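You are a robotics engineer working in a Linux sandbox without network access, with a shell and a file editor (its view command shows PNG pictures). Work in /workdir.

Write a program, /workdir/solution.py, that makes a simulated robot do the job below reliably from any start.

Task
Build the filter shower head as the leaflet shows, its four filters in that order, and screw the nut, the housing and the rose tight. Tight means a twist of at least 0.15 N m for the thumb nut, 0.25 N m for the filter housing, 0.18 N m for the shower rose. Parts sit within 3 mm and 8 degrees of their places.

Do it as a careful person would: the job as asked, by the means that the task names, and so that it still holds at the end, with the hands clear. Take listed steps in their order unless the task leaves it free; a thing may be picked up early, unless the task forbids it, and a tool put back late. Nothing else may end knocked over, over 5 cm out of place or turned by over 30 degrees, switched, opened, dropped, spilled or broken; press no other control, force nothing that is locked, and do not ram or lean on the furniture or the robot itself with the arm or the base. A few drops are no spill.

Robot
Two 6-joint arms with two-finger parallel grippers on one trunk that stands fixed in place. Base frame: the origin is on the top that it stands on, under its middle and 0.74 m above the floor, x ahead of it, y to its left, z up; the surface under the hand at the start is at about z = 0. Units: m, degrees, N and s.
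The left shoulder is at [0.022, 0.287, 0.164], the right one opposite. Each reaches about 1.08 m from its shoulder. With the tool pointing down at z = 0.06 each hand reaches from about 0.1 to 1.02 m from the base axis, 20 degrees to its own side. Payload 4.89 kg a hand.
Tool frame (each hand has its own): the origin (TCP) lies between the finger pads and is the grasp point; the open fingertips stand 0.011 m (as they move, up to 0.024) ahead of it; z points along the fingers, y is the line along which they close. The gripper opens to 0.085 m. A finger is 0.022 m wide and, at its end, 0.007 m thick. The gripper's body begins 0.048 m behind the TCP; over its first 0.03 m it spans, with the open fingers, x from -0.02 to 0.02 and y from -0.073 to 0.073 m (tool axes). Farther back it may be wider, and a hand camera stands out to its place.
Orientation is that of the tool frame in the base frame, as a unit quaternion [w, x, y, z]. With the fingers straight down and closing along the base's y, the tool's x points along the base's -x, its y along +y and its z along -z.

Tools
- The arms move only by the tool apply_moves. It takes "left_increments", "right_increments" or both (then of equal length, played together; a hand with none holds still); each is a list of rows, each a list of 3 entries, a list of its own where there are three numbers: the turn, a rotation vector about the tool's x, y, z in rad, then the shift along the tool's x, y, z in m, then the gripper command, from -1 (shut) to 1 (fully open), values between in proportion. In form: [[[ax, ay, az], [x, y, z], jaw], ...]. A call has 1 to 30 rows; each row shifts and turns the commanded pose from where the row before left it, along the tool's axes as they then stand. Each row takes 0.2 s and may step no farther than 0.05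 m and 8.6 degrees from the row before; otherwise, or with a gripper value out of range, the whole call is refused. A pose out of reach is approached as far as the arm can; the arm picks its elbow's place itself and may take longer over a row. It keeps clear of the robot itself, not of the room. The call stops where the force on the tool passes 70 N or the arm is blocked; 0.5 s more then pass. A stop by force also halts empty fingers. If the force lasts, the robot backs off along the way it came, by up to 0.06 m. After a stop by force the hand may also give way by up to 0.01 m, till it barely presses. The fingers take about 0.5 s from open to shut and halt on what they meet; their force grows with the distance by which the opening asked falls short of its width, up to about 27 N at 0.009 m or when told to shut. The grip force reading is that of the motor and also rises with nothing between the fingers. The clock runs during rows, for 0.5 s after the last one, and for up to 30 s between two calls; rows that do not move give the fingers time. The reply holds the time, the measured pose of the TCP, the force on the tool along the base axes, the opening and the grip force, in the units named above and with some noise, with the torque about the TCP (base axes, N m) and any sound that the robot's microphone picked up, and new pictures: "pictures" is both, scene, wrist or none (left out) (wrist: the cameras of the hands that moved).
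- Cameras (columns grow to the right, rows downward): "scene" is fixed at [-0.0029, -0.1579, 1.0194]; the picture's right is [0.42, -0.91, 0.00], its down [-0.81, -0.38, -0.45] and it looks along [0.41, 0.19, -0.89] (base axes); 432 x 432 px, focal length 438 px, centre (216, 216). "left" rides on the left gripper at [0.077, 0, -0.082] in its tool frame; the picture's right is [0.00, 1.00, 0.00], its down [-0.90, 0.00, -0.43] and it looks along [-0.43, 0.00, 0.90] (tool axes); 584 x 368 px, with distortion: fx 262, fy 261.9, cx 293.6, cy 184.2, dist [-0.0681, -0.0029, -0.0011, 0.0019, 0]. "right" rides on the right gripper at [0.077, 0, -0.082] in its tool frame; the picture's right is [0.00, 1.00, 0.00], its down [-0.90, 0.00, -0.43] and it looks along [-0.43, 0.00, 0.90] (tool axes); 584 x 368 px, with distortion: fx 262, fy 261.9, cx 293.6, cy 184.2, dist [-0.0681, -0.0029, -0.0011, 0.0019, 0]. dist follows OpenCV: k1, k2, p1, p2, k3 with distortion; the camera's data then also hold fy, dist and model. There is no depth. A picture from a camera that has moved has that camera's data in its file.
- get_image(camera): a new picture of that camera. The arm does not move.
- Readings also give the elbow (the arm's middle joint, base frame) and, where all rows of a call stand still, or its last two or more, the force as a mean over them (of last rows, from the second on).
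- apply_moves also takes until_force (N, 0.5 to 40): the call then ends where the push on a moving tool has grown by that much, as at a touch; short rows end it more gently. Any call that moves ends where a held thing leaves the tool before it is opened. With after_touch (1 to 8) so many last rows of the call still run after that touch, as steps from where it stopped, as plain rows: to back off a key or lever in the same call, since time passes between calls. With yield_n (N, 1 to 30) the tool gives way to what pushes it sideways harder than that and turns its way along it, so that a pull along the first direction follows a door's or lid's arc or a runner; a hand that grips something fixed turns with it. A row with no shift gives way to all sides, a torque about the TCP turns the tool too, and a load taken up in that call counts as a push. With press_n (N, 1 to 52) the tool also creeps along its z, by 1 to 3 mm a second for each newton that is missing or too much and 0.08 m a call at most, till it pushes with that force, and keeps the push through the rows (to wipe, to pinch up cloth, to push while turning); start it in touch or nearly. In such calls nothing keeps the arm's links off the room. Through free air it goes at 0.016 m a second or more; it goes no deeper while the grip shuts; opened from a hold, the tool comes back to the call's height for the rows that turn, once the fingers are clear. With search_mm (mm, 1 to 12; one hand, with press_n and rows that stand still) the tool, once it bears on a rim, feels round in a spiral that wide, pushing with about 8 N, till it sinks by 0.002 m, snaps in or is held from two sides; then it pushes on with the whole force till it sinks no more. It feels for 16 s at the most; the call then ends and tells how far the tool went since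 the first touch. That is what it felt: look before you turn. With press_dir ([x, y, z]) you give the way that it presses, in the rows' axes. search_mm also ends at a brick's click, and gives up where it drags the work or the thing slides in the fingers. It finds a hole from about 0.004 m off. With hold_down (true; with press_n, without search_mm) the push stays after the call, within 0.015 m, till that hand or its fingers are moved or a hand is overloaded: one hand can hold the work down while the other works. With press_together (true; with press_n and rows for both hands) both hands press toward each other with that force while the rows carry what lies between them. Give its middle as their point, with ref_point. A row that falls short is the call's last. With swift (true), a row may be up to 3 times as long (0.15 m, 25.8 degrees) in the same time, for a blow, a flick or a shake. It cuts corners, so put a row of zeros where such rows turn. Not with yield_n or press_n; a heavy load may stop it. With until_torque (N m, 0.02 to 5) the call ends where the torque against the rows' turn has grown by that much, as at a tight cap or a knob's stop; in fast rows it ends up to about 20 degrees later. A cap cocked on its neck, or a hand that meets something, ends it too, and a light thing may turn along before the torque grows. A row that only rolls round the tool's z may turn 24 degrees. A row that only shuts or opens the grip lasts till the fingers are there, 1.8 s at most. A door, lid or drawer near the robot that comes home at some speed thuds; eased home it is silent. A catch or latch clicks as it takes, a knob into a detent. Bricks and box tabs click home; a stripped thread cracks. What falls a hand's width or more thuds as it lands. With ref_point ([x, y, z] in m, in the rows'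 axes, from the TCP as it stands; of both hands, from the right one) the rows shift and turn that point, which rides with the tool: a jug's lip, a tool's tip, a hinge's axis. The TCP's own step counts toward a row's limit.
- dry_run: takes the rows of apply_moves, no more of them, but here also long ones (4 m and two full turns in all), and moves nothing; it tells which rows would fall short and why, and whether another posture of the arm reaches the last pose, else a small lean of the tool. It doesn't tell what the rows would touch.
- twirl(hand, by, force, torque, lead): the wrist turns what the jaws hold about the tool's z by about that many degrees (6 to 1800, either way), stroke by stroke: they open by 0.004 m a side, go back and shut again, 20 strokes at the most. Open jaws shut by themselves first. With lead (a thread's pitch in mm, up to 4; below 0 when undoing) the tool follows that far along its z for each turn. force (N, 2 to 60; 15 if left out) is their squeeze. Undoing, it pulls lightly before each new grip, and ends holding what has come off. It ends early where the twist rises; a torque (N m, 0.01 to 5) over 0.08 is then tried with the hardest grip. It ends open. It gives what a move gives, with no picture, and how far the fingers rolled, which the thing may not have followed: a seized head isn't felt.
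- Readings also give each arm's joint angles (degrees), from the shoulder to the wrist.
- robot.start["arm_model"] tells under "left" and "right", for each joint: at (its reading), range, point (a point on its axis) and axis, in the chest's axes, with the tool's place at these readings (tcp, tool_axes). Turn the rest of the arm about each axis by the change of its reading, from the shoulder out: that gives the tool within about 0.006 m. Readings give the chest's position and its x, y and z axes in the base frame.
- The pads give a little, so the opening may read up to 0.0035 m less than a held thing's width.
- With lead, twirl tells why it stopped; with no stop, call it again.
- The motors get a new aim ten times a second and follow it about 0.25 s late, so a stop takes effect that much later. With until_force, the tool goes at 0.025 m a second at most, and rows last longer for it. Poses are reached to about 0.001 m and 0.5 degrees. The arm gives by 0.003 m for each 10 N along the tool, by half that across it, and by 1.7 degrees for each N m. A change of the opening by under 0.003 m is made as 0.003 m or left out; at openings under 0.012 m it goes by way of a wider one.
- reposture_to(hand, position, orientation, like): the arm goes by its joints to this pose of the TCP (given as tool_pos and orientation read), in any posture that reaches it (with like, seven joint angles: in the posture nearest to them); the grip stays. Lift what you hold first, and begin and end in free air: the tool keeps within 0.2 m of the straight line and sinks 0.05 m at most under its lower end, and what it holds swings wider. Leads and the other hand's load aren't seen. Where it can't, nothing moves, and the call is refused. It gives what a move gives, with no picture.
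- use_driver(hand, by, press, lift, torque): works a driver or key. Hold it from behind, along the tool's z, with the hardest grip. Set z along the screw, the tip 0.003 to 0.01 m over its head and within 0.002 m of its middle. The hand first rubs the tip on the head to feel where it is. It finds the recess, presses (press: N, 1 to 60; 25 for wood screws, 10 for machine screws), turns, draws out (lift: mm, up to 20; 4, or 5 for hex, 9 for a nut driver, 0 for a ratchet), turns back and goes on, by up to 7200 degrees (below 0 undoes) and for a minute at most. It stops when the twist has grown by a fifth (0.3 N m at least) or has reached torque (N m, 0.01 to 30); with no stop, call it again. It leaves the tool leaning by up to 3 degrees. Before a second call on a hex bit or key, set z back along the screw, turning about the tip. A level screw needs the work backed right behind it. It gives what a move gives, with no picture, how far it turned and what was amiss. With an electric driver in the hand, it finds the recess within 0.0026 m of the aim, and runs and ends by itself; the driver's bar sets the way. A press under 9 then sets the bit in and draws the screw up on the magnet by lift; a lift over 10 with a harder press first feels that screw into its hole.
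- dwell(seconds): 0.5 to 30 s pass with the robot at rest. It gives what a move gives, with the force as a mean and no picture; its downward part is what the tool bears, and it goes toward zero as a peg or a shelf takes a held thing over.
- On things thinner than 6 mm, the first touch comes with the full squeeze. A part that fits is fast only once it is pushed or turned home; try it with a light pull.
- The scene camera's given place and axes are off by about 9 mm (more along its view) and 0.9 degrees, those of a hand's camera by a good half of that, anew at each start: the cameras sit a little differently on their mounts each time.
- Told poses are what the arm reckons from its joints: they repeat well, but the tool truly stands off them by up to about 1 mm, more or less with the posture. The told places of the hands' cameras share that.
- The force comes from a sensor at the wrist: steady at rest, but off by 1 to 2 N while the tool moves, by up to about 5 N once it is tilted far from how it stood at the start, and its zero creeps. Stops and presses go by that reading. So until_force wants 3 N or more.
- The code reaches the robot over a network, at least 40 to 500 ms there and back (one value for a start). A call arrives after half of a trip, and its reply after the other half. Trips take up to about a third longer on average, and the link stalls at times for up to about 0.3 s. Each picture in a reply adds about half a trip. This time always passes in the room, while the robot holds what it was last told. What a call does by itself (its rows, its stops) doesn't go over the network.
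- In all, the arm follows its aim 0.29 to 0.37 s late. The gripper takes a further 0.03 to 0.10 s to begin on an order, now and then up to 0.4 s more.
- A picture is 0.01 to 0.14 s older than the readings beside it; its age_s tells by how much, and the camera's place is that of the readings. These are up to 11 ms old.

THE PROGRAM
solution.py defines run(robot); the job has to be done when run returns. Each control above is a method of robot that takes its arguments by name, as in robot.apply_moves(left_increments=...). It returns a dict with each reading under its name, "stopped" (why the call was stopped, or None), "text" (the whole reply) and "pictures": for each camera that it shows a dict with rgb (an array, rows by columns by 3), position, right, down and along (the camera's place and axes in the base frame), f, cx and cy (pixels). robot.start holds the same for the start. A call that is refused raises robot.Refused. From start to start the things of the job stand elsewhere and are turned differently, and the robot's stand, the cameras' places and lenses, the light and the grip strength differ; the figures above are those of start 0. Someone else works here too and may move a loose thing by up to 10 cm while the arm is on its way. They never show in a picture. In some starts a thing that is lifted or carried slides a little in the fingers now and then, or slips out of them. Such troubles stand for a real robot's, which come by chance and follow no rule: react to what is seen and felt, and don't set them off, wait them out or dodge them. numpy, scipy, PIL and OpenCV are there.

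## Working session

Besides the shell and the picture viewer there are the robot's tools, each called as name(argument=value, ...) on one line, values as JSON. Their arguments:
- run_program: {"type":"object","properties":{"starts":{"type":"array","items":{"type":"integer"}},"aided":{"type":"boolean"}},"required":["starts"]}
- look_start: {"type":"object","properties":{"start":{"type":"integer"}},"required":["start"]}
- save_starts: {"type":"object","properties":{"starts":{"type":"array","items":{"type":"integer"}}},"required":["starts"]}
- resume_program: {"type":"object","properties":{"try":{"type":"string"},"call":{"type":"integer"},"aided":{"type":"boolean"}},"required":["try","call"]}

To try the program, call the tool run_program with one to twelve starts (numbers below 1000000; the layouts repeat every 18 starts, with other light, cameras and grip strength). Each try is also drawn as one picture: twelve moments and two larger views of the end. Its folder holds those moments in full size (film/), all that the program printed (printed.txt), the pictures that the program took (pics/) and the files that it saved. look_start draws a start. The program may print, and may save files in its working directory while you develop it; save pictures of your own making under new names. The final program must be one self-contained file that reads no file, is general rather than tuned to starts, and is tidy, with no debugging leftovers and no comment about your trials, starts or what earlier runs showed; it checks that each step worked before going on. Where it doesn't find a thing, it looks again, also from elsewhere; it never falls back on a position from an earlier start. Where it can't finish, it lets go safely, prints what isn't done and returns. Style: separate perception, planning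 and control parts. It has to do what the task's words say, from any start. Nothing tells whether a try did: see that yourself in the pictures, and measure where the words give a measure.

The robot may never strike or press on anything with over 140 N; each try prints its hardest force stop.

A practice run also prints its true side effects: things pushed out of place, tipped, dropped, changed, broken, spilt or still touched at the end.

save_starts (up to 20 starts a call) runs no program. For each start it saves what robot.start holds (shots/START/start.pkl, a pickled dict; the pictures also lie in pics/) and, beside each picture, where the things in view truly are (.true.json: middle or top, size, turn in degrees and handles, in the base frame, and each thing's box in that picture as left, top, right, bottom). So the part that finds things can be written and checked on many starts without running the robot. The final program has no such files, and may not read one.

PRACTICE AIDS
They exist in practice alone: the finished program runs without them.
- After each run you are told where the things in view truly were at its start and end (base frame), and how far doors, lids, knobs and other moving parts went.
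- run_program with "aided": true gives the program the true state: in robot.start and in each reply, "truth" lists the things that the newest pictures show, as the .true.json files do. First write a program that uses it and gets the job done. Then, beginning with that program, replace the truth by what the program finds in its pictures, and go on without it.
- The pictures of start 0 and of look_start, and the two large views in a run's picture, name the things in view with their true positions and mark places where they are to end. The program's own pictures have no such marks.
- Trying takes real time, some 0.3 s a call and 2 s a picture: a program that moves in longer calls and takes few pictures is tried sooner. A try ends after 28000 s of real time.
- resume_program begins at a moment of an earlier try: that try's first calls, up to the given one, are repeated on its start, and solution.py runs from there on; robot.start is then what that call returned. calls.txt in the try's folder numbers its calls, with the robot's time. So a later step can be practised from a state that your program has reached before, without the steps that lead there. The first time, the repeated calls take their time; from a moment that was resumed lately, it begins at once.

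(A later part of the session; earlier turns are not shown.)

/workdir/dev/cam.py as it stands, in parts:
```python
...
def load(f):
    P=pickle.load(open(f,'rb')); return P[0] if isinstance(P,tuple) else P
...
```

run_program(starts=[5,23,41,0,1,2], aided=true)

```text
start 5: the program ran to its end; ended at 88 s after 65 calls; force stops 0; side effects: none; picture: runs/018_start5/film.png
truly, at the start (base frame, m): sealing ring middle [0.295, 0.08, 0.023], turned -90.0 degrees; strainer middle [0.384, 0.063, 0.016], turned -63.0 degrees; fleece filter middle [0.432, 0.226, 0.02], turned -122.0 degrees; zinc filter middle [0.493, 0.026, 0.02], turned 162.0 degrees; carbon filter middle [0.364, 0.217, 0.02], turned -114.0 degrees; ceramic filter middle [0.498, 0.194, 0.02], turned -84.0 degrees; washer middle [0.295, -0.275, 0.023], turned -90.0 degrees; thumb nut middle [0.318, -0.329, 0.018], turned 49.0 degrees; filter housing middle [0.434, -0.255, 0.039], turned -37.0 degrees; shower rose middle [0.435, -0.336, 0.033], turned 171.0 degrees; shower head leaflet middle [0.651, -0.073, 0.133], turned -89.0 degrees; shower parts board middle [0.375, -0.06, 0.012], turned -90.0 degrees; filter base middle [0.325, -0.06, 0.088], turned -90.0 degrees
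truly, at the end (base frame, m): sealing ring middle [0.295, 0.08, 0.023], turned -90.0 degrees; strainer middle [0.384, 0.063, 0.016], turned -63.0 degrees; fleece filter middle [0.432, 0.226, 0.02], turned -122.0 degrees; zinc filter middle [0.493, 0.026, 0.02], turned 162.0 degrees; carbon filter middle [0.364, 0.217, 0.02], turned -114.0 degrees; ceramic filter middle [0.498, 0.194, 0.02], turned -84.0 degrees; washer middle [0.295, -0.275, 0.023], turned -90.0 degrees; thumb nut middle [0.318, -0.329, 0.018], turned 49.0 degrees; filter housing middle [0.436, -0.249, 0.039], turned -112.0 degrees; shower rose middle [0.436, -0.332, 0.033], turned 169.0 degrees; shower parts board middle [0.375, -0.06, 0.012], turned -90.0 degrees; filter base middle [0.325, -0.06, 0.088], turned -90.0 degrees; shower head leaflet middle [0.651, -0.073, 0.133], turned -89.0 degrees
pick [ 0.435 -0.336  0.033] 0
0 11.4 [ 0.0008 -0.0004 -0.0129] 0 0.0568 
0 14.6 [ 0.0003 -0.0002 -0.0122] 0 0.0568 
0 17.7 [ 0.0011  0.0003 -0.0122] 0 0.0568 
0 20.8 [ 0.0008 -0.0004 -0.0128] 0 0.0568 
0 23.9 [ 0.0003 -0.0004 -0.0128] 0 0.0568 
0 26.2 [ 0.0006  0.0006 -0.0128] 0 0.0568 
pick [ 0.435 -0.335  0.033] 0
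1 39.4 [ 0.0008 -0.0006 -0.0121] 0 0.0568 
1 42.5 [ 0.0006 -0.0005 -0.0127] 0 0.0568 
1 45.6 [ 0.0007 -0.0002 -0.012 ] 0 0.0568 
1 48.7 [ 0.0013  0.     -0.017 ] 0 0.0568 
1 51.8 [ 0.0012  0.     -0.018 ] 0 0.0568 
1 54.1 [ 0.0013  0.0004 -0.0176] 0 0.0568 
pick [ 0.436 -0.334  0.033] 0
2 67.8 [ 0.0008 -0.0002 -0.0119] 1 0.0563 
2 70.9 [ 0.0006 -0.0002 -0.0126] 1 0.0563 
2 74.0 [ 0.0006 -0.0003 -0.013 ] 1 0.0563 
2 77.1 [ 0.0006 -0.0007 -0.0126] 1 0.0563 
2 80.2 [ 0.0007 -0.0009 -0.0131] 1 0.0563 
2 82.5 [ 0.0004  0.0001 -0.0126] 1 0.0563

start 23: the program ran to its end; ended at 75 s after 65 calls; force stops 0; side effects: none; picture: runs/018_start23/film.png
truly, at the start (base frame, m): sealing ring middle [0.295, 0.08, 0.023], turned -90.0 degrees; strainer middle [0.384, 0.063, 0.016], turned -63.0 degrees; fleece filter middle [0.432, 0.226, 0.02], turned -122.0 degrees; zinc filter middle [0.493, 0.026, 0.02], turned 162.0 degrees; carbon filter middle [0.364, 0.217, 0.02], turned -114.0 degrees; ceramic filter middle [0.498, 0.194, 0.02], turned -84.0 degrees; washer middle [0.295, -0.275, 0.023], turned -90.0 degrees; thumb nut middle [0.318, -0.329, 0.018], turned 49.0 degrees; filter housing middle [0.434, -0.255, 0.039], turned -37.0 degrees; shower rose middle [0.435, -0.336, 0.033], turned 171.0 degrees; shower head leaflet middle [0.651, -0.073, 0.133], turned -89.0 degrees; filter base middle [0.325, -0.06, 0.088], turned -90.0 degrees; shower parts board middle [0.375, -0.06, 0.012], turned -90.0 degrees
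truly, at the end (base frame, m): sealing ring middle [0.295, 0.08, 0.023], turned -90.0 degrees; strainer middle [0.384, 0.063, 0.016], turned -63.0 degrees; fleece filter middle [0.432, 0.226, 0.02], turned -122.0 degrees; zinc filter middle [0.493, 0.026, 0.02], turned 162.0 degrees; carbon filter middle [0.364, 0.217, 0.02], turned -114.0 degrees; ceramic filter middle [0.498, 0.194, 0.02], turned -84.0 degrees; washer middle [0.295, -0.275, 0.023], turned -90.0 degrees; thumb nut middle [0.318, -0.329, 0.018], turned 49.0 degrees; filter housing middle [0.436, -0.25, 0.039], turned -113.0 degrees; shower rose middle [0.434, -0.332, 0.033], turned 169.0 degrees; shower parts board middle [0.375, -0.06, 0.012], turned -90.0 degrees; filter base middle [0.325, -0.06, 0.088], turned -90.0 degrees; shower head leaflet middle [0.651, -0.073, 0.133], turned -89.0 degrees
: [-14.6, 62.8]}
pick [ 0.435 -0.336  0.033] 0
  EXTRA {'head pan, tilt': [-14.6, 62.8]}
  EXTRA {'head pan, tilt': [-14.6, 62.8]}
  EXTRA {'head pan, tilt': [-14.6, 62.8]}
  EXTRA {'head pan, tilt': [-14.6, 62.8]}
  EXTRA {'head pan, tilt': [-14.6, 62.8]}
0 9.6 [ 0.001  -0.0001 -0.0122] 0 0.057 
  EXTRA {'head pan, tilt': [-14.6, 62.8]}
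0 12.3 [-0.0005  0.0001 -0.0125] 0 0.057 
  EXTRA {'head pan, tilt': [-14.6, 62.8]}
0 15.0 [ 0.0007  0.0006 -0.0134] 0 0.057 
  EXTRA {'head pan, tilt': [-14.6, 62.8]}
0 17.7 [-0.0001 -0.0002 -0.0127] 0 0.057 
  EXTRA {'head pan, tilt': [-14.6, 62.8]}
0 20.4 [ 0.0002  0.0008 -0.013 ] 0 0.057 
  EXTRA {'head pan, tilt': [-14.6, 62.8]}
0 22.4 [ 0.0005 -0.0003 -0.0129] 0 0.057 
  EXTRA {'head pan, tilt': [-14.6, 62.8]}
  EXTRA {'head pan, tilt': [-14.6, 62.8]}
  EXTRA {'head pan, tilt': [-14.6, 62.8]}
pick [ 0.435 -0.335  0.033] 0
  EXTRA {'head pan, tilt': [-14.6, 62.8]}
  EXTRA {'head pan, tilt': [-14.6, 62.8]}
  EXTRA {'head pan, tilt': [-14.6, 62.8]}
  EXTRA {'head pan, tilt': [-14.6, 62.8]}
  EXTRA {'head pan, tilt': [-14.6, 62.8]}
1 33.7 [ 0.     -0.0001 -0.013 ] 0 0.057 
  EXTRA {'head pan, tilt': [-14.6, 62.8]}
1 36.4 [-0.0006 -0.0005 -0.0126] 0 0.057 
  EXTRA {'head pan, tilt': [-14.6, 62.8]}
1 39.1 [-0.0002  0.     -0.0131] 0 0.057 
  EXTRA {'head pan, tilt': [-14.6, 62.8]}
1 41.8 [ 0.      0.0004 -0.0124] 0 0.057 
  EXTRA {'head pan, tilt': [-14.6, 62.8]}
1 44.5 [-0.0003 -0.0002 -0.0129] 0 0.057 
  EXTRA {'head pan, tilt': [-14.6, 62.8]}
1 46.5 [ 0.0002 -0.0003 -0.0127] 0 0.057 
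  EXTRA {'head pan, tilt': [-14.6, 62.8]}
  EXTRA {'head pan, tilt': [-14.6, 62.8]}
  EXTRA {'head pan, tilt': [-14.6, 62.8]}
pick [ 0.434 -0.334  0.033] 0
  EXTRA {'head pan, tilt': [-14.6, 62.8]}
  EXTRA {'head pan, tilt': [-14.6, 62.8]}
  EXTRA {'head pan, tilt': [-14.6, 62.8]}
  EXTRA {'head pan, tilt': [-14.6, 62.8]}
  EXTRA {'head pan, tilt': [-14.6, 62.8]}
2 58.0 [ 0.0009  0.0003 -0.0131] 0 0.057 
  EXTRA {'head pan, tilt': [-14.6, 62.8]}
2 60.7 [-0.0002  0.     -0.0125] 0 0.057 
  EXTRA {'head pan, tilt': [-14.6, 62.8]}
2 63.5 [ 0.0002  0.0001 -0.0123] 0 0.057 
  EXTRA {'head pan, tilt': [-14.6, 62.8]}
2 66.2 [ 0.0007  0.0003 -0.0132] 0 0.057 
  EXTRA {'head pan, tilt': [-14.6, 62.8]}
2 68.9 [ 0.0009  0.0005 -0.0127] 0 0.057 
  EXTRA {'head pan, tilt': [-14.6, 62.8]}
2 70.8 [ 0.0007 -0.0001 -0.0127] 0 0.057 
  EXTRA {'head pan, tilt': [-14.6, 62.8]}
  EXTRA {'head pan, tilt': [-14.6, 62.8]}
  EXTRA {'head pan, tilt': [-14.6, 62.8]}

start 41: the program ran to its end; ended at 81 s after 65 calls; force stops 0; side effects: none; picture: runs/018_start41/film.png
truly, at the start (base frame, m): sealing ring middle [0.295, 0.08, 0.023], turned -90.0 degrees; strainer middle [0.384, 0.063, 0.016], turned -63.0 degrees; fleece filter middle [0.432, 0.226, 0.02], turned -122.0 degrees; zinc filter middle [0.493, 0.026, 0.02], turned 162.0 degrees; carbon filter middle [0.364, 0.217, 0.02], turned -114.0 degrees; ceramic filter middle [0.498, 0.194, 0.02], turned -84.0 degrees; washer middle [0.295, -0.275, 0.023], turned -90.0 degrees; thumb nut middle [0.318, -0.329, 0.018], turned 49.0 degrees; filter housing middle [0.434, -0.255, 0.039], turned -37.0 degrees; shower rose middle [0.435, -0.336, 0.033], turned 171.0 degrees; shower head leaflet middle [0.651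, -0.073, 0.133], turned -89.0 degrees; filter base middle [0.325, -0.06, 0.088], turned -90.0 degrees; shower parts board middle [0.375, -0.06, 0.012], turned -90.0 degrees
truly, at the end (base frame, m): sealing ring middle [0.295, 0.08, 0.023], turned -90.0 degrees; strainer middle [0.384, 0.063, 0.016], turned -63.0 degrees; fleece filter middle [0.432, 0.226, 0.02], turned -122.0 degrees; zinc filter middle [0.493, 0.026, 0.02], turned 162.0 degrees; carbon filter middle [0.364, 0.217, 0.02], turned -114.0 degrees; ceramic filter middle [0.498, 0.194, 0.02], turned -84.0 degrees; washer middle [0.295, -0.275, 0.023], turned -90.0 degrees; thumb nut middle [0.318, -0.329, 0.018], turned 49.0 degrees; filter housing middle [0.402, -0.193, 0.039], turned -143.0 degrees; shower rose middle [0.435, -0.334, 0.033], turned 169.0 degrees; shower parts board middle [0.375, -0.06, 0.012], turned -90.0 degrees; filter base middle [0.325, -0.06, 0.088], turned -90.0 degrees; shower head leaflet middle [0.651, -0.073, 0.133], turned -89.0 degrees
pick [ 0.435 -0.336  0.033] 0
0 10.5 [ 0.0011  0.0002 -0.0121] 0 0.0569 
0 13.4 [ 0.001  -0.0001 -0.012 ] 0 0.0569 
0 16.3 [ 0.0007  0.     -0.0119] 0 0.0569 
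0 19.2 [ 0.0008 -0.0001 -0.0122] 0 0.0569 
0 22.1 [ 0.0009 -0.0003 -0.0125] 0 0.0569 
0 24.2 [ 0.0008  0.0002 -0.0114] 0 0.0569 
pick [ 0.435 -0.336  0.033] 0
1 36.5 [-0.0004  0.     -0.0121] 0 0.0569 
1 39.4 [-0.0003  0.0004 -0.0125] 0 0.0569 
1 42.2 [ 0.0011  0.0003 -0.0121] 0 0.0569 
1 45.1 [-0.0001  0.0006 -0.0132] 0 0.0569 
1 48.0 [ 0.0003  0.0007 -0.0124] 0 0.0569 
1 50.1 [ 0.0005 -0.0004 -0.0125] 0 0.0569 
pick [ 0.435 -0.335  0.033] 0
2 62.4 [ 0.      0.     -0.0124] 0 0.0569 
2 65.3 [ 0.      0.0004 -0.0125] 0 0.0569 
2 68.2 [-0.0002 -0.0002 -0.0124] 0 0.0569 
2 71.1 [-0.0001 -0.0004 -0.0128] 0 0.0569 
2 74.0 [-0.0002  0.0006 -0.0123] 0 0.0569 
2 76.0 [-0.0001 -0.0002 -0.0122] 0 0.0569

start 0: the program ran to its end; ended at 75 s after 65 calls; force stops 0; side effects: none; picture: runs/018_start0/film.png
truly, at the start (base frame, m): sealing ring middle [0.295, 0.08, 0.023], turned -90.0 degrees; strainer middle [0.405, 0.119, 0.016], turned -13.0 degrees; fleece filter middle [0.399, 0.204, 0.02], turned 95.0 degrees; zinc filter middle [0.441, -0.073, 0.02], turned 170.0 degrees; carbon filter middle [0.295, 0.209, 0.02], turned 116.0 degrees; ceramic filter middle [0.502, 0.242, 0.02], turned 54.0 degrees; washer middle [0.295, -0.275, 0.023], turned -90.0 degrees; thumb nut middle [0.342, -0.217, 0.018], turned 5.0 degrees; filter housing middle [0.452, -0.249, 0.039], turned 21.0 degrees; shower rose middle [0.465, -0.354, 0.033], turned 40.0 degrees; shower head leaflet middle [0.651, -0.108, 0.133], turned -89.0 degrees; filter base middle [0.325, -0.06, 0.088], turned -90.0 degrees; shower parts board middle [0.375, -0.06, 0.012], turned -90.0 degrees
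truly, at the end (base frame, m): sealing ring middle [0.295, 0.08, 0.023], turned -90.0 degrees; strainer middle [0.405, 0.119, 0.016], turned -13.0 degrees; fleece filter middle [0.399, 0.204, 0.02], turned 95.0 degrees; zinc filter middle [0.441, -0.073, 0.02], turned 170.0 degrees; carbon filter middle [0.295, 0.209, 0.02], turned 116.0 degrees; ceramic filter middle [0.502, 0.242, 0.02], turned 54.0 degrees; washer middle [0.295, -0.275, 0.023], turned -90.0 degrees; thumb nut middle [0.342, -0.217, 0.018], turned 5.0 degrees; filter housing middle [0.448, -0.236, 0.039], turned 106.0 degrees; shower rose middle [0.465, -0.352, 0.033], turned 35.0 degrees; shower head leaflet middle [0.651, -0.108, 0.133], turned -89.0 degrees; shower parts board middle [0.375, -0.06, 0.012], turned -90.0 degrees; filter base middle [0.325, -0.06, 0.088], turned -90.0 degrees
pick [ 0.465 -0.354  0.033] 0
0 9.2 [-0.0002 -0.0004 -0.0124] 0 0.0576 
0 12.2 [-0.0001 -0.0005 -0.0126] 0 0.0576 
0 14.9 [ 0.0006 -0.0002 -0.0124] 0 0.0576 
0 17.6 [-0.0002 -0.0004 -0.0122] 0 0.0576 
0 20.2 [ 0.0005 -0.0006 -0.0124] 0 0.0576 
0 22.4 [ 0.0005  0.0002 -0.0129] 0 0.0576 
pick [ 0.464 -0.354  0.033] 0
1 33.2 [ 0.0013 -0.0007 -0.0125] 0 0.0572 
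1 36.2 [ 0.0014 -0.0004 -0.0126] 0 0.0572 
1 38.8 [ 0.0005 -0.0002 -0.0132] 0 0.0572 
1 41.4 [ 0.0005 -0.0004 -0.0129] 0 0.0572 
1 44.0 [ 0.0001  0.0002 -0.0123] 0 0.0572 
1 46.2 [ 0.0005  0.0003 -0.0125] 0 0.0572 
pick [ 0.465 -0.353  0.033] 0
2 57.7 [ 0.0008  0.     -0.0126] 0 0.0572 
2 60.7 [ 0.0004  0.0002 -0.0123] 0 0.0572 
2 63.3 [ 0.0008 -0.0004 -0.0129] 0 0.0572 
2 65.9 [ 0.0007  0.     -0.0124] 0 0.0572 
2 68.5 [ 0.0003 -0.0001 -0.0127] 0 0.0568 
2 70.7 [ 0.0006  0.0003 -0.013 ] 0 0.0568

start 1: the program ran to its end; ended at 96 s after 65 calls; force stops 0; side effects: none; picture: runs/018_start1/film.png
truly, at the start (base frame, m): sealing ring middle [0.295, 0.08, 0.023], turned -90.0 degrees; strainer middle [0.427, -0.002, 0.016], turned -172.0 degrees; fleece filter middle [0.293, 0.153, 0.02], turned -8.0 degrees; zinc filter middle [0.501, 0.097, 0.02], turned 12.0 degrees; carbon filter middle [0.356, 0.235, 0.02], turned 125.0 degrees; ceramic filter middle [0.445, 0.25, 0.02], turned 66.0 degrees; washer middle [0.295, -0.275, 0.023], turned -90.0 degrees; thumb nut middle [0.464, -0.301, 0.018], turned -12.0 degrees; filter housing middle [0.388, 0.08, 0.039], turned 124.0 degrees; shower rose middle [0.321, -0.185, 0.033], turned 7.0 degrees; shower head leaflet middle [0.64, 0.029, 0.133], turned -90.0 degrees; shower parts board middle [0.375, -0.06, 0.012], turned -90.0 degrees; filter base middle [0.325, -0.06, 0.088], turned -90.0 degrees
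truly, at the end (base frame, m): sealing ring middle [0.295, 0.08, 0.023], turned -90.0 degrees; strainer middle [0.427, -0.002, 0.016], turned -172.0 degrees; fleece filter middle [0.293, 0.153, 0.02], turned -8.0 degrees; zinc filter middle [0.501, 0.097, 0.02], turned 12.0 degrees; carbon filter middle [0.356, 0.235, 0.02], turned 125.0 degrees; ceramic filter middle [0.445, 0.25, 0.02], turned 66.0 degrees; washer middle [0.295, -0.275, 0.023], turned -90.0 degrees; thumb nut middle [0.464, -0.301, 0.018], turned -11.0 degrees; filter housing middle [0.375, 0.074, 0.039], turned -154.0 degrees; shower rose middle [0.322, -0.183, 0.033], turned 11.0 degrees; filter base middle [0.325, -0.06, 0.088], turned -90.0 degrees; shower parts board middle [0.375, -0.06, 0.012], turned -90.0 degrees; shower head leaflet middle [0.64, 0.029, 0.133], turned -90.0 degrees
pick [ 0.321 -0.185  0.033] 0
0 12.3 [ 0.     -0.0002 -0.0129] 0 0.0573 
0 14.6 [-0.0004  0.0001 -0.012 ] 0 0.0573 
0 17.8 [-0.0003 -0.0008 -0.0157] 0 0.057 
0 21.2 [-0.0001 -0.0013 -0.0199] 0 0.057 
0 24.5 [ 0.0001 -0.0002 -0.022 ] 0 0.057 
0 28.1 [-0.0004 -0.0004 -0.0218] 0 0.057 
SHORT [0.0008 0.0001 0.0068] gripper_force: 41.8
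right_joint angles: [19.6, -4.9, 0.0, 142.8, 137.8, 90.1, 19.5]
right_elbow: [0.0241, -0.426, 0.588]
right joints allow a turn about the tool's z of: [150.0, -190.0]
chest position: [-0.0, -0.0, 0.1639]
chest axes: [[1.0, 0.0, 0.0002], [0.0, 1.0, -0.0001], [-0.0002, 0.0001, 1.0]]
SHORT [-0.0009 -0.0004 -0.007 ] ght_gripper_force: 0.0
right_joint angles: [19.6, -16.8, 0.0, 134.5, 117.7, 90.1, 19.5]
right_elbow: [-0.0577, -0.4551, 0.5709]
right joints allow a turn about the tool's z of: [150.0, -190.0]
chest position: [-0.0, -0.0, 0.1639]
chest axes: [[1.0, -0.0001, 0.0], [0.0001, 1.0, 0.0], [0.0, 0.0, 1.0]]
pick [ 0.321 -0.185  0.033] 0
1 43.5 [ 0.      0.0001 -0.0131] 0 0.0563 
1 45.8 [ 0.      0.     -0.0128] 0 0.0563 
1 49.1 [ 0.0001  0.0002 -0.0127] 0 0.0563 
1 52.4 [-0.0003 -0.0007 -0.0121] 0 0.0563 
1 55.9 [ 0.     -0.0009 -0.013 ] 0 0.0563 
1 59.5 [ 0.     -0.0009 -0.0122] 0 0.0563 
pick [ 0.321 -0.184  0.033] 0
2 74.2 [ 0.0005 -0.0001 -0.0125] 0 0.0563 
2 76.5 [ 0.0001 -0.0005 -0.0127] 0 0.0563 
2 79.8 [-0.0003 -0.0006 -0.0128] 0 0.0563 
2 83.1 [ 0.0006 -0.0007 -0.0128] 0 0.0563 
2 86.5 [ 0.0001 -0.0001 -0.0132] 0 0.0563 
2 90.1 [ 0.0003 -0.0002 -0.0124] 0 0.0563

start 2: the program ran to its end; ended at 69 s after 54 calls; force stops 0; side effects: none; picture: runs/018_start2/film.png
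truly, at the start (base frame, m): sealing ring middle [0.245, 0.13, 0.023], turned -90.0 degrees; strainer middle [0.354, 0.109, 0.016], turned -19.0 degrees; fleece filter middle [0.261, 0.214, 0.02], turned -61.0 degrees; zinc filter middle [0.378, 0.012, 0.02], turned 10.0 degrees; carbon filter middle [0.39, 0.219, 0.02], turned -21.0 degrees; ceramic filter middle [0.417, 0.309, 0.02], turned -161.0 degrees; washer middle [0.245, -0.225, 0.023], turned -90.0 degrees; thumb nut middle [0.277, -0.133, 0.018], turned -77.0 degrees; filter housing middle [0.434, 0.111, 0.039], turned -152.0 degrees; shower rose middle [0.437, -0.235, 0.033], turned -4.0 degrees; shower head leaflet middle [0.593, 0.009, 0.133], turned -90.0 degrees; shower parts board middle [0.325, -0.01, 0.012], turned -90.0 degrees; filter base middle [0.275, -0.01, 0.088], turned -90.0 degrees
truly, at the end (base frame, m): sealing ring middle [0.245, 0.13, 0.023], turned -90.0 degrees; strainer middle [0.354, 0.109, 0.016], turned -19.0 degrees; fleece filter middle [0.261, 0.214, 0.02], turned -61.0 degrees; zinc filter middle [0.378, 0.012, 0.02], turned 10.0 degrees; carbon filter middle [0.39, 0.219, 0.02], turned -21.0 degrees; ceramic filter middle [0.417, 0.309, 0.02], turned -161.0 degrees; washer middle [0.245, -0.225, 0.023], turned -90.0 degrees; thumb nut middle [0.277, -0.133, 0.018], turned -77.0 degrees; filter housing middle [0.431, 0.116, 0.039], turned 120.0 degrees; shower rose middle [0.437, -0.237, 0.033], turned -10.0 degrees; shower parts board middle [0.325, -0.01, 0.012], turned -90.0 degrees; shower head leaflet middle [0.593, 0.009, 0.133], turned -90.0 degrees; filter base middle [0.275, -0.01, 0.088], turned -90.0 degrees
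pick [ 0.437 -0.235  0.033] 0
  STOP stopped in row 3 (right hand): the held thing left the tool; the commanded pose is now the measured one
0 10.6 [ 0.0008 -0.0021 -0.0723] 0 0.0352 
pick [ 0.437 -0.237  0.033] 0
1 22.3 [ 0.0001  0.0002 -0.0136] 0 0.0572 
1 24.7 [ 0.0002  0.0002 -0.0127] 0 0.0572 
1 27.7 [ 0.0004  0.0005 -0.0132] 0 0.0572 
1 30.8 [ 0.0002 -0.0004 -0.0128] 0 0.0572 
1 33.8 [-0.0002  0.0004 -0.0132] 0 0.0572 
1 36.7 [-0.0001  0.0001 -0.0128] 0 0.0572 
pick [ 0.437 -0.237  0.033] 0
2 49.5 [-0.0005 -0.0002 -0.0134] 0 0.0568 
2 51.9 [-0.0002  0.     -0.0127] 0 0.0568 
2 55.0 [ 0.0002  0.0007 -0.0131] 0 0.0568 
2 58.0 [-0.0002  0.0001 -0.0127] 0 0.0568 
2 61.1 [ 0.0007  0.0005 -0.0136] 0 0.0568 
2 63.9 [-0.0006 -0.0006 -0.0131] 0 0.0568
```

```bash
cd /workdir; for d in runs/018*; do echo == $d; cut -c1-120 $d/printed.txt; done
```

```text
== runs/018_start0
pick [ 0.465 -0.354  0.033] 0
0 9.2 [-0.0002 -0.0004 -0.0124] 0 0.0576 
0 12.2 [-0.0001 -0.0005 -0.0126] 0 0.0576 
0 14.9 [ 0.0006 -0.0002 -0.0124] 0 0.0576 
0 17.6 [-0.0002 -0.0004 -0.0122] 0 0.0576 
0 20.2 [ 0.0005 -0.0006 -0.0124] 0 0.0576 
0 22.4 [ 0.0005  0.0002 -0.0129] 0 0.0576 
pick [ 0.464 -0.354  0.033] 0
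1 33.2 [ 0.0013 -0.0007 -0.0125] 0 0.0572 
1 36.2 [ 0.0014 -0.0004 -0.0126] 0 0.0572 
1 38.8 [ 0.0005 -0.0002 -0.0132] 0 0.0572 
1 41.4 [ 0.0005 -0.0004 -0.0129] 0 0.0572 
1 44.0 [ 0.0001  0.0002 -0.0123] 0 0.0572 
1 46.2 [ 0.0005  0.0003 -0.0125] 0 0.0572 
pick [ 0.465 -0.353  0.033] 0
2 57.7 [ 0.0008  0.     -0.0126] 0 0.0572 
2 60.7 [ 0.0004  0.0002 -0.0123] 0 0.0572 
2 63.3 [ 0.0008 -0.0004 -0.0129] 0 0.0572 
2 65.9 [ 0.0007  0.     -0.0124] 0 0.0572 
2 68.5 [ 0.0003 -0.0001 -0.0127] 0 0.0568 
2 70.7 [ 0.0006  0.0003 -0.013 ] 0 0.0568 
== runs/018_start1
pick [ 0.321 -0.185  0.033] 0
0 12.3 [ 0.     -0.0002 -0.0129] 0 0.0573 
0 14.6 [-0.0004  0.0001 -0.012 ] 0 0.0573 
0 17.8 [-0.0003 -0.0008 -0.0157] 0 0.057 
0 21.2 [-0.0001 -0.0013 -0.0199] 0 0.057 
0 24.5 [ 0.0001 -0.0002 -0.022 ] 0 0.057 
0 28.1 [-0.0004 -0.0004 -0.0218] 0 0.057 
SHORT [0.0008 0.0001 0.0068] gripper_force: 41.8
right_joint angles: [19.6, -4.9, 0.0, 142.8, 137.8, 90.1, 19.5]
right_elbow: [0.0241, -0.426, 0.588]
right joints allow a turn about the tool's z of: [150.0, -190.0]
chest position: [-0.0, -0.0, 0.1639]
chest axes: [[1.0, 0.0, 0.0002], [0.0, 1.0, -0.0001], [-0.0002, 0.0001, 1.0]]
SHORT [-0.0009 -0.0004 -0.007 ] ght_gripper_force: 0.0
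right_joint angles: [19.6, -16.8, 0.0, 134.5, 117.7, 90.1, 19.5]
right_elbow: [-0.0577, -0.4551, 0.5709]
right joints allow a turn about the tool's z of: [150.0, -190.0]
chest position: [-0.0, -0.0, 0.1639]
chest axes: [[1.0, -0.0001, 0.0], [0.0001, 1.0, 0.0], [0.0, 0.0, 1.0]]
pick [ 0.321 -0.185  0.033] 0
1 43.5 [ 0.      0.0001 -0.0131] 0 0.0563 
1 45.8 [ 0.      0.     -0.0128] 0 0.0563 
1 49.1 [ 0.0001  0.0002 -0.0127] 0 0.0563 
1 52.4 [-0.0003 -0.0007 -0.0121] 0 0.0563 
1 55.9 [ 0.     -0.0009 -0.013 ] 0 0.0563 
1 59.5 [ 0.     -0.0009 -0.0122] 0 0.0563 
pick [ 0.321 -0.184  0.033] 0
2 74.2 [ 0.0005 -0.0001 -0.0125] 0 0.0563 
2 76.5 [ 0.0001 -0.0005 -0.0127] 0 0.0563 
2 79.8 [-0.0003 -0.0006 -0.0128] 0 0.0563 
2 83.1 [ 0.0006 -0.0007 -0.0128] 0 0.0563 
2 86.5 [ 0.0001 -0.0001 -0.0132] 0 0.0563 
2 90.1 [ 0.0003 -0.0002 -0.0124] 0 0.0563 
== runs/018_start2
pick [ 0.437 -0.235  0.033] 0
  STOP stopped in row 3 (right hand): the held thing left the tool; the commanded pose is now the measured one
0 10.6 [ 0.0008 -0.0021 -0.0723] 0 0.0352 
pick [ 0.437 -0.237  0.033] 0
1 22.3 [ 0.0001  0.0002 -0.0136] 0 0.0572 
1 24.7 [ 0.0002  0.0002 -0.0127] 0 0.0572 
1 27.7 [ 0.0004  0.0005 -0.0132] 0 0.0572 
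1 30.8 [ 0.0002 -0.0004 -0.0128] 0 0.0572 
1 33.8 [-0.0002  0.0004 -0.0132] 0 0.0572 
1 36.7 [-0.0001  0.0001 -0.0128] 0 0.0572 
pick [ 0.437 -0.237  0.033] 0
2 49.5 [-0.0005 -0.0002 -0.0134] 0 0.0568 
2 51.9 [-0.0002  0.     -0.0127] 0 0.0568 
2 55.0 [ 0.0002  0.0007 -0.0131] 0 0.0568 
2 58.0 [-0.0002  0.0001 -0.0127] 0 0.0568 
2 61.1 [ 0.0007  0.0005 -0.0136] 0 0.0568 
2 63.9 [-0.0006 -0.0006 -0.0131] 0 0.0568 
== runs/018_start23
  EXTRA {'head pan, tilt': [-14.6, 62.8]}
pick [ 0.435 -0.336  0.033] 0
  EXTRA {'head pan, tilt': [-14.6, 62.8]}
  EXTRA {'head pan, tilt': [-14.6, 62.8]}
  EXTRA {'head pan, tilt': [-14.6, 62.8]}
  EXTRA {'head pan, tilt': [-14.6, 62.8]}
  EXTRA {'head pan, tilt': [-14.6, 62.8]}
0 9.6 [ 0.001  -0.0001 -0.0122] 0 0.057 
  EXTRA {'head pan, tilt': [-14.6, 62.8]}
0 12.3 [-0.0005  0.0001 -0.0125] 0 0.057 
  EXTRA {'head pan, tilt': [-14.6, 62.8]}
0 15.0 [ 0.0007  0.0006 -0.0134] 0 0.057 
  EXTRA {'head pan, tilt': [-14.6, 62.8]}
0 17.7 [-0.0001 -0.0002 -0.0127] 0 0.057 
  EXTRA {'head pan, tilt': [-14.6, 62.8]}
0 20.4 [ 0.0002  0.0008 -0.013 ] 0 0.057 
  EXTRA {'head pan, tilt': [-14.6, 62.8]}
0 22.4 [ 0.0005 -0.0003 -0.0129] 0 0.057 
  EXTRA {'head pan, tilt': [-14.6, 62.8]}
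  EXTRA {'head pan, tilt': [-14.6, 62.8]}
  EXTRA {'head pan, tilt': [-14.6, 62.8]}
pick [ 0.435 -0.335  0.033] 0
  EXTRA {'head pan, tilt': [-14.6, 62.8]}
  EXTRA {'head pan, tilt': [-14.6, 62.8]}
  EXTRA {'head pan, tilt': [-14.6, 62.8]}
  EXTRA {'head pan, tilt': [-14.6, 62.8]}
  EXTRA {'head pan, tilt': [-14.6, 62.8]}
1 33.7 [ 0.     -0.0001 -0.013 ] 0 0.057 
  EXTRA {'head pan, tilt': [-14.6, 62.8]}
1 36.4 [-0.0006 -0.0005 -0.0126] 0 0.057 
  EXTRA {'head pan, tilt': [-14.6, 62.8]}
1 39.1 [-0.0002  0.     -0.0131] 0 0.057 
  EXTRA {'head pan, tilt': [-14.6, 62.8]}
1 41.8 [ 0.      0.0004 -0.0124] 0 0.057 
  EXTRA {'head pan, tilt': [-14.6, 62.8]}
1 44.5 [-0.0003 -0.0002 -0.0129] 0 0.057 
  EXTRA {'head pan, tilt': [-14.6, 62.8]}
1 46.5 [ 0.0002 -0.0003 -0.0127] 0 0.057 
  EXTRA {'head pan, tilt': [-14.6, 62.8]}
  EXTRA {'head pan, tilt': [-14.6, 62.8]}
  EXTRA {'head pan, tilt': [-14.6, 62.8]}
pick [ 0.434 -0.334  0.033] 0
  EXTRA {'head pan, tilt': [-14.6, 62.8]}
  EXTRA {'head pan, tilt': [-14.6, 62.8]}
  EXTRA {'head pan, tilt': [-14.6, 62.8]}
  EXTRA {'head pan, tilt': [-14.6, 62.8]}
  EXTRA {'head pan, tilt': [-14.6, 62.8]}
2 58.0 [ 0.0009  0.0003 -0.0131] 0 0.057 
  EXTRA {'head pan, tilt': [-14.6, 62.8]}
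2 60.7 [-0.0002  0.     -0.0125] 0 0.057 
  EXTRA {'head pan, tilt': [-14.6, 62.8]}
2 63.5 [ 0.0002  0.0001 -0.0123] 0 0.057 
  EXTRA {'head pan, tilt': [-14.6, 62.8]}
2 66.2 [ 0.0007  0.0003 -0.0132] 0 0.057 
  EXTRA {'head pan, tilt': [-14.6, 62.8]}
2 68.9 [ 0.0009  0.0005 -0.0127] 0 0.057 
  EXTRA {'head pan, tilt': [-14.6, 62.8]}
2 70.8 [ 0.0007 -0.0001 -0.0127] 0 0.057 
  EXTRA {'head pan, tilt': [-14.6, 62.8]}
  EXTRA {'head pan, tilt': [-14.6, 62.8]}
  EXTRA {'head pan, tilt': [-14.6, 62.8]}
== runs/018_start41
pick [ 0.435 -0.336  0.033] 0
0 10.5 [ 0.0011  0.0002 -0.0121] 0 0.0569 
0 13.4 [ 0.001  -0.0001 -0.012 ] 0 0.0569 
0 16.3 [ 0.0007  0.     -0.0119] 0 0.0569 
0 19.2 [ 0.0008 -0.0001 -0.0122] 0 0.0569 
0 22.1 [ 0.0009 -0.0003 -0.0125] 0 0.0569 
0 24.2 [ 0.0008  0.0002 -0.0114] 0 0.0569 
pick [ 0.435 -0.336  0.033] 0
1 36.5 [-0.0004  0.     -0.0121] 0 0.0569 
1 39.4 [-0.0003  0.0004 -0.0125] 0 0.0569 
1 42.2 [ 0.0011  0.0003 -0.0121] 0 0.0569 
1 45.1 [-0.0001  0.0006 -0.0132] 0 0.0569 
1 48.0 [ 0.0003  0.0007 -0.0124] 0 0.0569 
1 50.1 [ 0.0005 -0.0004 -0.0125] 0 0.0569 
pick [ 0.435 -0.335  0.033] 0
2 62.4 [ 0.      0.     -0.0124] 0 0.0569 
2 65.3 [ 0.      0.0004 -0.0125] 0 0.0569 
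2 68.2 [-0.0002 -0.0002 -0.0124] 0 0.0569 
2 71.1 [-0.0001 -0.0004 -0.0128] 0 0.0569 
2 74.0 [-0.0002  0.0006 -0.0123] 0 0.0569 
2 76.0 [-0.0001 -0.0002 -0.0122] 0 0.0569 
== runs/018_start5
pick [ 0.435 -0.336  0.033] 0
0 11.4 [ 0.0008 -0.0004 -0.0129] 0 0.0568 
0 14.6 [ 0.0003 -0.0002 -0.0122] 0 0.0568 
0 17.7 [ 0.0011  0.0003 -0.0122] 0 0.0568 
0 20.8 [ 0.0008 -0.0004 -0.0128] 0 0.0568 
0 23.9 [ 0.0003 -0.0004 -0.0128] 0 0.0568 
0 26.2 [ 0.0006  0.0006 -0.0128] 0 0.0568 
pick [ 0.435 -0.335  0.033] 0
1 39.4 [ 0.0008 -0.0006 -0.0121] 0 0.0568 
1 42.5 [ 0.0006 -0.0005 -0.0127] 0 0.0568 
1 45.6 [ 0.0007 -0.0002 -0.012 ] 0 0.0568 
1 48.7 [ 0.0013  0.     -0.017 ] 0 0.0568 
1 51.8 [ 0.0012  0.     -0.018 ] 0 0.0568 
1 54.1 [ 0.0013  0.0004 -0.0176] 0 0.0568 
pick [ 0.436 -0.334  0.033] 0
2 67.8 [ 0.0008 -0.0002 -0.0119] 1 0.0563 
2 70.9 [ 0.0006 -0.0002 -0.0126] 1 0.0563 
2 74.0 [ 0.0006 -0.0003 -0.013 ] 1 0.0563 
2 77.1 [ 0.0006 -0.0007 -0.0126] 1 0.0563 
2 80.2 [ 0.0007 -0.0009 -0.0131] 1 0.0563 
2 82.5 [ 0.0004  0.0001 -0.0126] 1 0.0563 
```

```bash
cd /workdir && python3 - <<'EOF'
import pickle,numpy as np
np.set_printoptions(precision=3,suppress=True,linewidth=160)
s=pickle.load(open('shots/0/start.pkl','rb'))
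print([k for k in s]); m=s['arm_model']
print(m['right'])
for i in range(18):
    s=pickle.load(open(f'shots/{i}/start.pkl','rb')); m=s['arm_model']['right']
    J=m['joints'] if 'joints' in m else m
    print(i,s['chest position'],np.array(J[0]['point']),np.array(s['left_tool_pos']),np.array(s['right_tool_pos']),np.array(s['pictures']['scene']['position']),[k for k in s if 'head' in k])
EOF
```

```text
['stopped', 'text', 'time', 'left_tool_pos', 'left_orientation', 'left_force', 'left_moment', 'left_opening', 'left_gripper_force', 'left_joint angles', 'left_elbow', 'right_tool_pos', 'right_orientation', 'right_force', 'right_moment', 'right_opening', 'right_gripper_force', 'right_joint angles', 'right_elbow', 'chest position', 'chest axes', 'pictures', 'arm_model']
{'at': [2.12, -7.44, 0.0, 97.65, 90.18, 89.98, 2.15], 'range': [[-170.0, 170.0], [-95.0, 112.0], [0.0, 0.0], [2.0, 164.0], [-66.0, 273.0], [-170.0, 170.0], [-175.0, 175.0]], 'point': [[0.06, -0.42, 0.0], [0.0549, -0.2821, 0.0], [0.0549, -0.2821, 0.0], [0.0047, -0.415, 0.4215], [0.3965, -0.4005, 0.42], [0.3918, -0.2736, 0.42], [0.4916, -0.2699, 0.32]], 'axis': [[0.0, 0.0, 1.0], [-0.037, 0.9993, 0.0], [0.0, 0.0, 0.0], [-0.037, 0.9993, 0.0], [0.037, -0.9993, 0.0], [-0.9993, -0.037, 0.0005], [-0.0005, 0.0003, -1.0]], 'slides': [False, False, False, False, False, False, False], 'tcp': [0.4916, -0.2699, 0.1779], 'tool_axes': [[-1.0, 0.0006, 0.0005], [0.0006, 1.0, 0.0003], [-0.0005, 0.0003, -1.0]]}Traceback (most recent call last):
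  File "<stdin>", line 9, in <module>
KeyError: 0
```

```bash
cd /workdir && python3 - <<'EOF'
import pickle,numpy as np
np.set_printoptions(precision=3,suppress=True,linewidth=160)
s=pickle.load(open('shots/0/start.pkl','rb'))
print(s['arm_model']['left']); print(s['text'][-400:]); print({k:(v if k!='rgb' else 0) for k,v in s['pictures']['right'].items()})
for i in range(18):
    s=pickle.load(open(f'shots/{i}/start.pkl','rb')); m=s['arm_model']['right']
    print(i,s['chest position'],np.array(m['point'][0]),np.array(s['left_tool_pos']),np.array(s['right_tool_pos']),np.array(s['pictures']['scene']['position']),[k for k in s if 'head' in k],s['right_joint angles'][-1])
EOF
```

```text
{'at': [15.85, 6.58, 0.0, 79.37, 85.92, 89.97, 15.99], 'range': [[-170.0, 170.0], [-95.0, 112.0], [0.0, 0.0], [2.0, 164.0], [-66.0, 273.0], [-170.0, 170.0], [-175.0, 175.0]], 'point': [[0.06, 0.42, 0.0], [0.0223, 0.2872, 0.0], [0.0223, 0.2872, 0.0], [0.1049, 0.4, 0.4222], [0.4811, 0.2932, 0.4499], [0.4464, 0.171, 0.4499], [0.5425, 0.1436, 0.3499]], 'axis': [[0.0, 0.0, -1.0], [0.2732, 0.962, 0.0], [0.0, 0.0, 0.0], [0.2732, 0.962, 0.0], [-0.2732, -0.962, 0.0], [0.962, -0.2732, -0.0005], [0.0007, 0.0004, 1.0]], 'slides': [False, False, False, False, False, False, False], 'tcp': [0.5424, 0.1436, 0.2078], 'tool_axes': [[-1.0, -0.0024, 0.0007], [-0.0024, 1.0, -0.0004], [-0.0007, -0.0004, -1.0]]}
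, 0.5859]
right_tool_pos: [0.4916, -0.2699, 0.3418]
right_orientation: [0.0, 0.0, 1.0, 0.0]
right_force: [0.0, 0.0, 0.0]
right_moment: [0.0, 0.0, 0.0]
right_opening: 0.0852
right_gripper_force: 0.1
right_joint angles: [2.1, -7.4, 0.0, 97.7, 90.2, 90.0, 2.2]
right_elbow: [0.005, -0.415, 0.585]
chest position: [-0.0002, -0.0002, 0.1638]
chest axes: [[1.0, 0.0, 0.0], [0.0, 1.0, 0.0], [0.0, 0.0, 1.0]]
{'position': array([ 0.415, -0.271,  0.424]), 'right': array([0.003, 1.   , 0.002]), 'down': array([ 0.903, -0.004,  0.43 ]), 'along': array([ 0.43 ,  0.001, -0.903]), 'f': 262.0, 'cx': 293.6, 'cy': 184.2, 'fy': 261.9, 'dist': array([-0.068, -0.003, -0.001,  0.002,  0.   ]), 'model': 'radial', 'age_s': 0.04, 'rgb': 0}
0 [-0.0002, -0.0002, 0.1638] [ 0.06 -0.42  0.  ] [0.543 0.144 0.372] [ 0.492 -0.27   0.342] [-0.003 -0.158  1.019] [] 2.2
1 [-0.0, -0.0, 0.1639] [ 0.06 -0.42  0.  ] [0.509 0.235 0.315] [ 0.539 -0.154  0.291] [ 0.137 -0.037  1.011] [] 14.8
2 [0.0, 0.0, 0.164] [ 0.06 -0.42  0.  ] [0.6   0.398 0.357] [ 0.541 -0.147  0.3  ] [0.064 0.109 1.082] [] 15.5
3 [-0.0, -0.0001, 0.1641] [ 0.06 -0.42  0.  ] [0.63  0.229 0.269] [ 0.585 -0.261  0.283] [ 0.004 -0.025  1.009] [] 2.7
4 [-0.0, 0.0001, 0.1642] [ 0.06 -0.42  0.  ] [0.636 0.245 0.305] [ 0.614 -0.218  0.3  ] [-0.082 -0.     0.841] ['head pan, tilt'] 6.8
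5 [-0.0002, -0.0, 0.164] [ 0.06 -0.42  0.  ] [0.514 0.225 0.316] [ 0.555 -0.246  0.297] [0.15  0.115 0.997] [] 4.7
6 [0.0001, 0.0002, 0.1641] [ 0.06 -0.42  0.  ] [0.604 0.215 0.342] [ 0.549 -0.232  0.302] [0.104 0.194 0.992] [] 6.2
7 [-0.0, -0.0001, 0.1641] [ 0.06 -0.42  0.  ] [0.525 0.199 0.367] [ 0.636 -0.223  0.3  ] [-0.012  0.129  1.313] [] 6.1
8 [0.0001, -0.0, 0.1642] [ 0.06 -0.42  0.  ] [0.644 0.233 0.27 ] [ 0.572 -0.225  0.335] [-0.087 -0.021  0.839] ['head pan, tilt'] 6.7
9 [-0.0, -0.0001, 0.1641] [ 0.06 -0.42  0.  ] [0.495 0.264 0.366] [ 0.585 -0.177  0.267] [0.054 0.163 0.978] [] 11.4
10 [-0.0003, -0.0002, 0.164] [ 0.06 -0.42  0.  ] [0.489 0.348 0.348] [ 0.554 -0.089  0.27 ] [-0.055  0.117  0.984] [] 20.7
11 [0.0001, -0.0, 0.164] [ 0.06 -0.42  0.  ] [0.589 0.303 0.359] [ 0.65  -0.221  0.293] [-0.087 -0.019  0.839] ['head pan, tilt'] 6.2
12 [-0.0, -0.0001, 0.1641] [ 0.06 -0.42  0.  ] [0.533 0.174 0.276] [ 0.513 -0.228  0.312] [-0.012 -0.164  1.005] [] 7.2
13 [0.0001, -0.0001, 0.1641] [ 0.06 -0.42  0.  ] [0.541 0.147 0.365] [ 0.558 -0.325  0.334] [ 0.063 -0.133  1.053] [] -4.5
14 [-0.0001, -0.0, 0.1641] [ 0.06 -0.42  0.  ] [0.511 0.231 0.276] [ 0.653 -0.328  0.278] [0.053 0.386 0.863] [] -4.1
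15 [0.0001, -0.0, 0.164] [ 0.06 -0.42  0.  ] [0.577 0.285 0.303] [ 0.547 -0.259  0.316] [0.124 0.142 1.019] [] 3.3
16 [-0.0001, -0.0001, 0.1641] [ 0.06 -0.42  0.  ] [0.566 0.252 0.343] [ 0.515 -0.223  0.289] [ 0.141 -0.131  1.014] [] 7.8
17 [-0.0001, 0.0001, 0.1641] [ 0.06 -0.42  0.  ] [0.532 0.315 0.336] [ 0.52  -0.211  0.301] [0.121 0.099 1.05 ] [] 9.1
```

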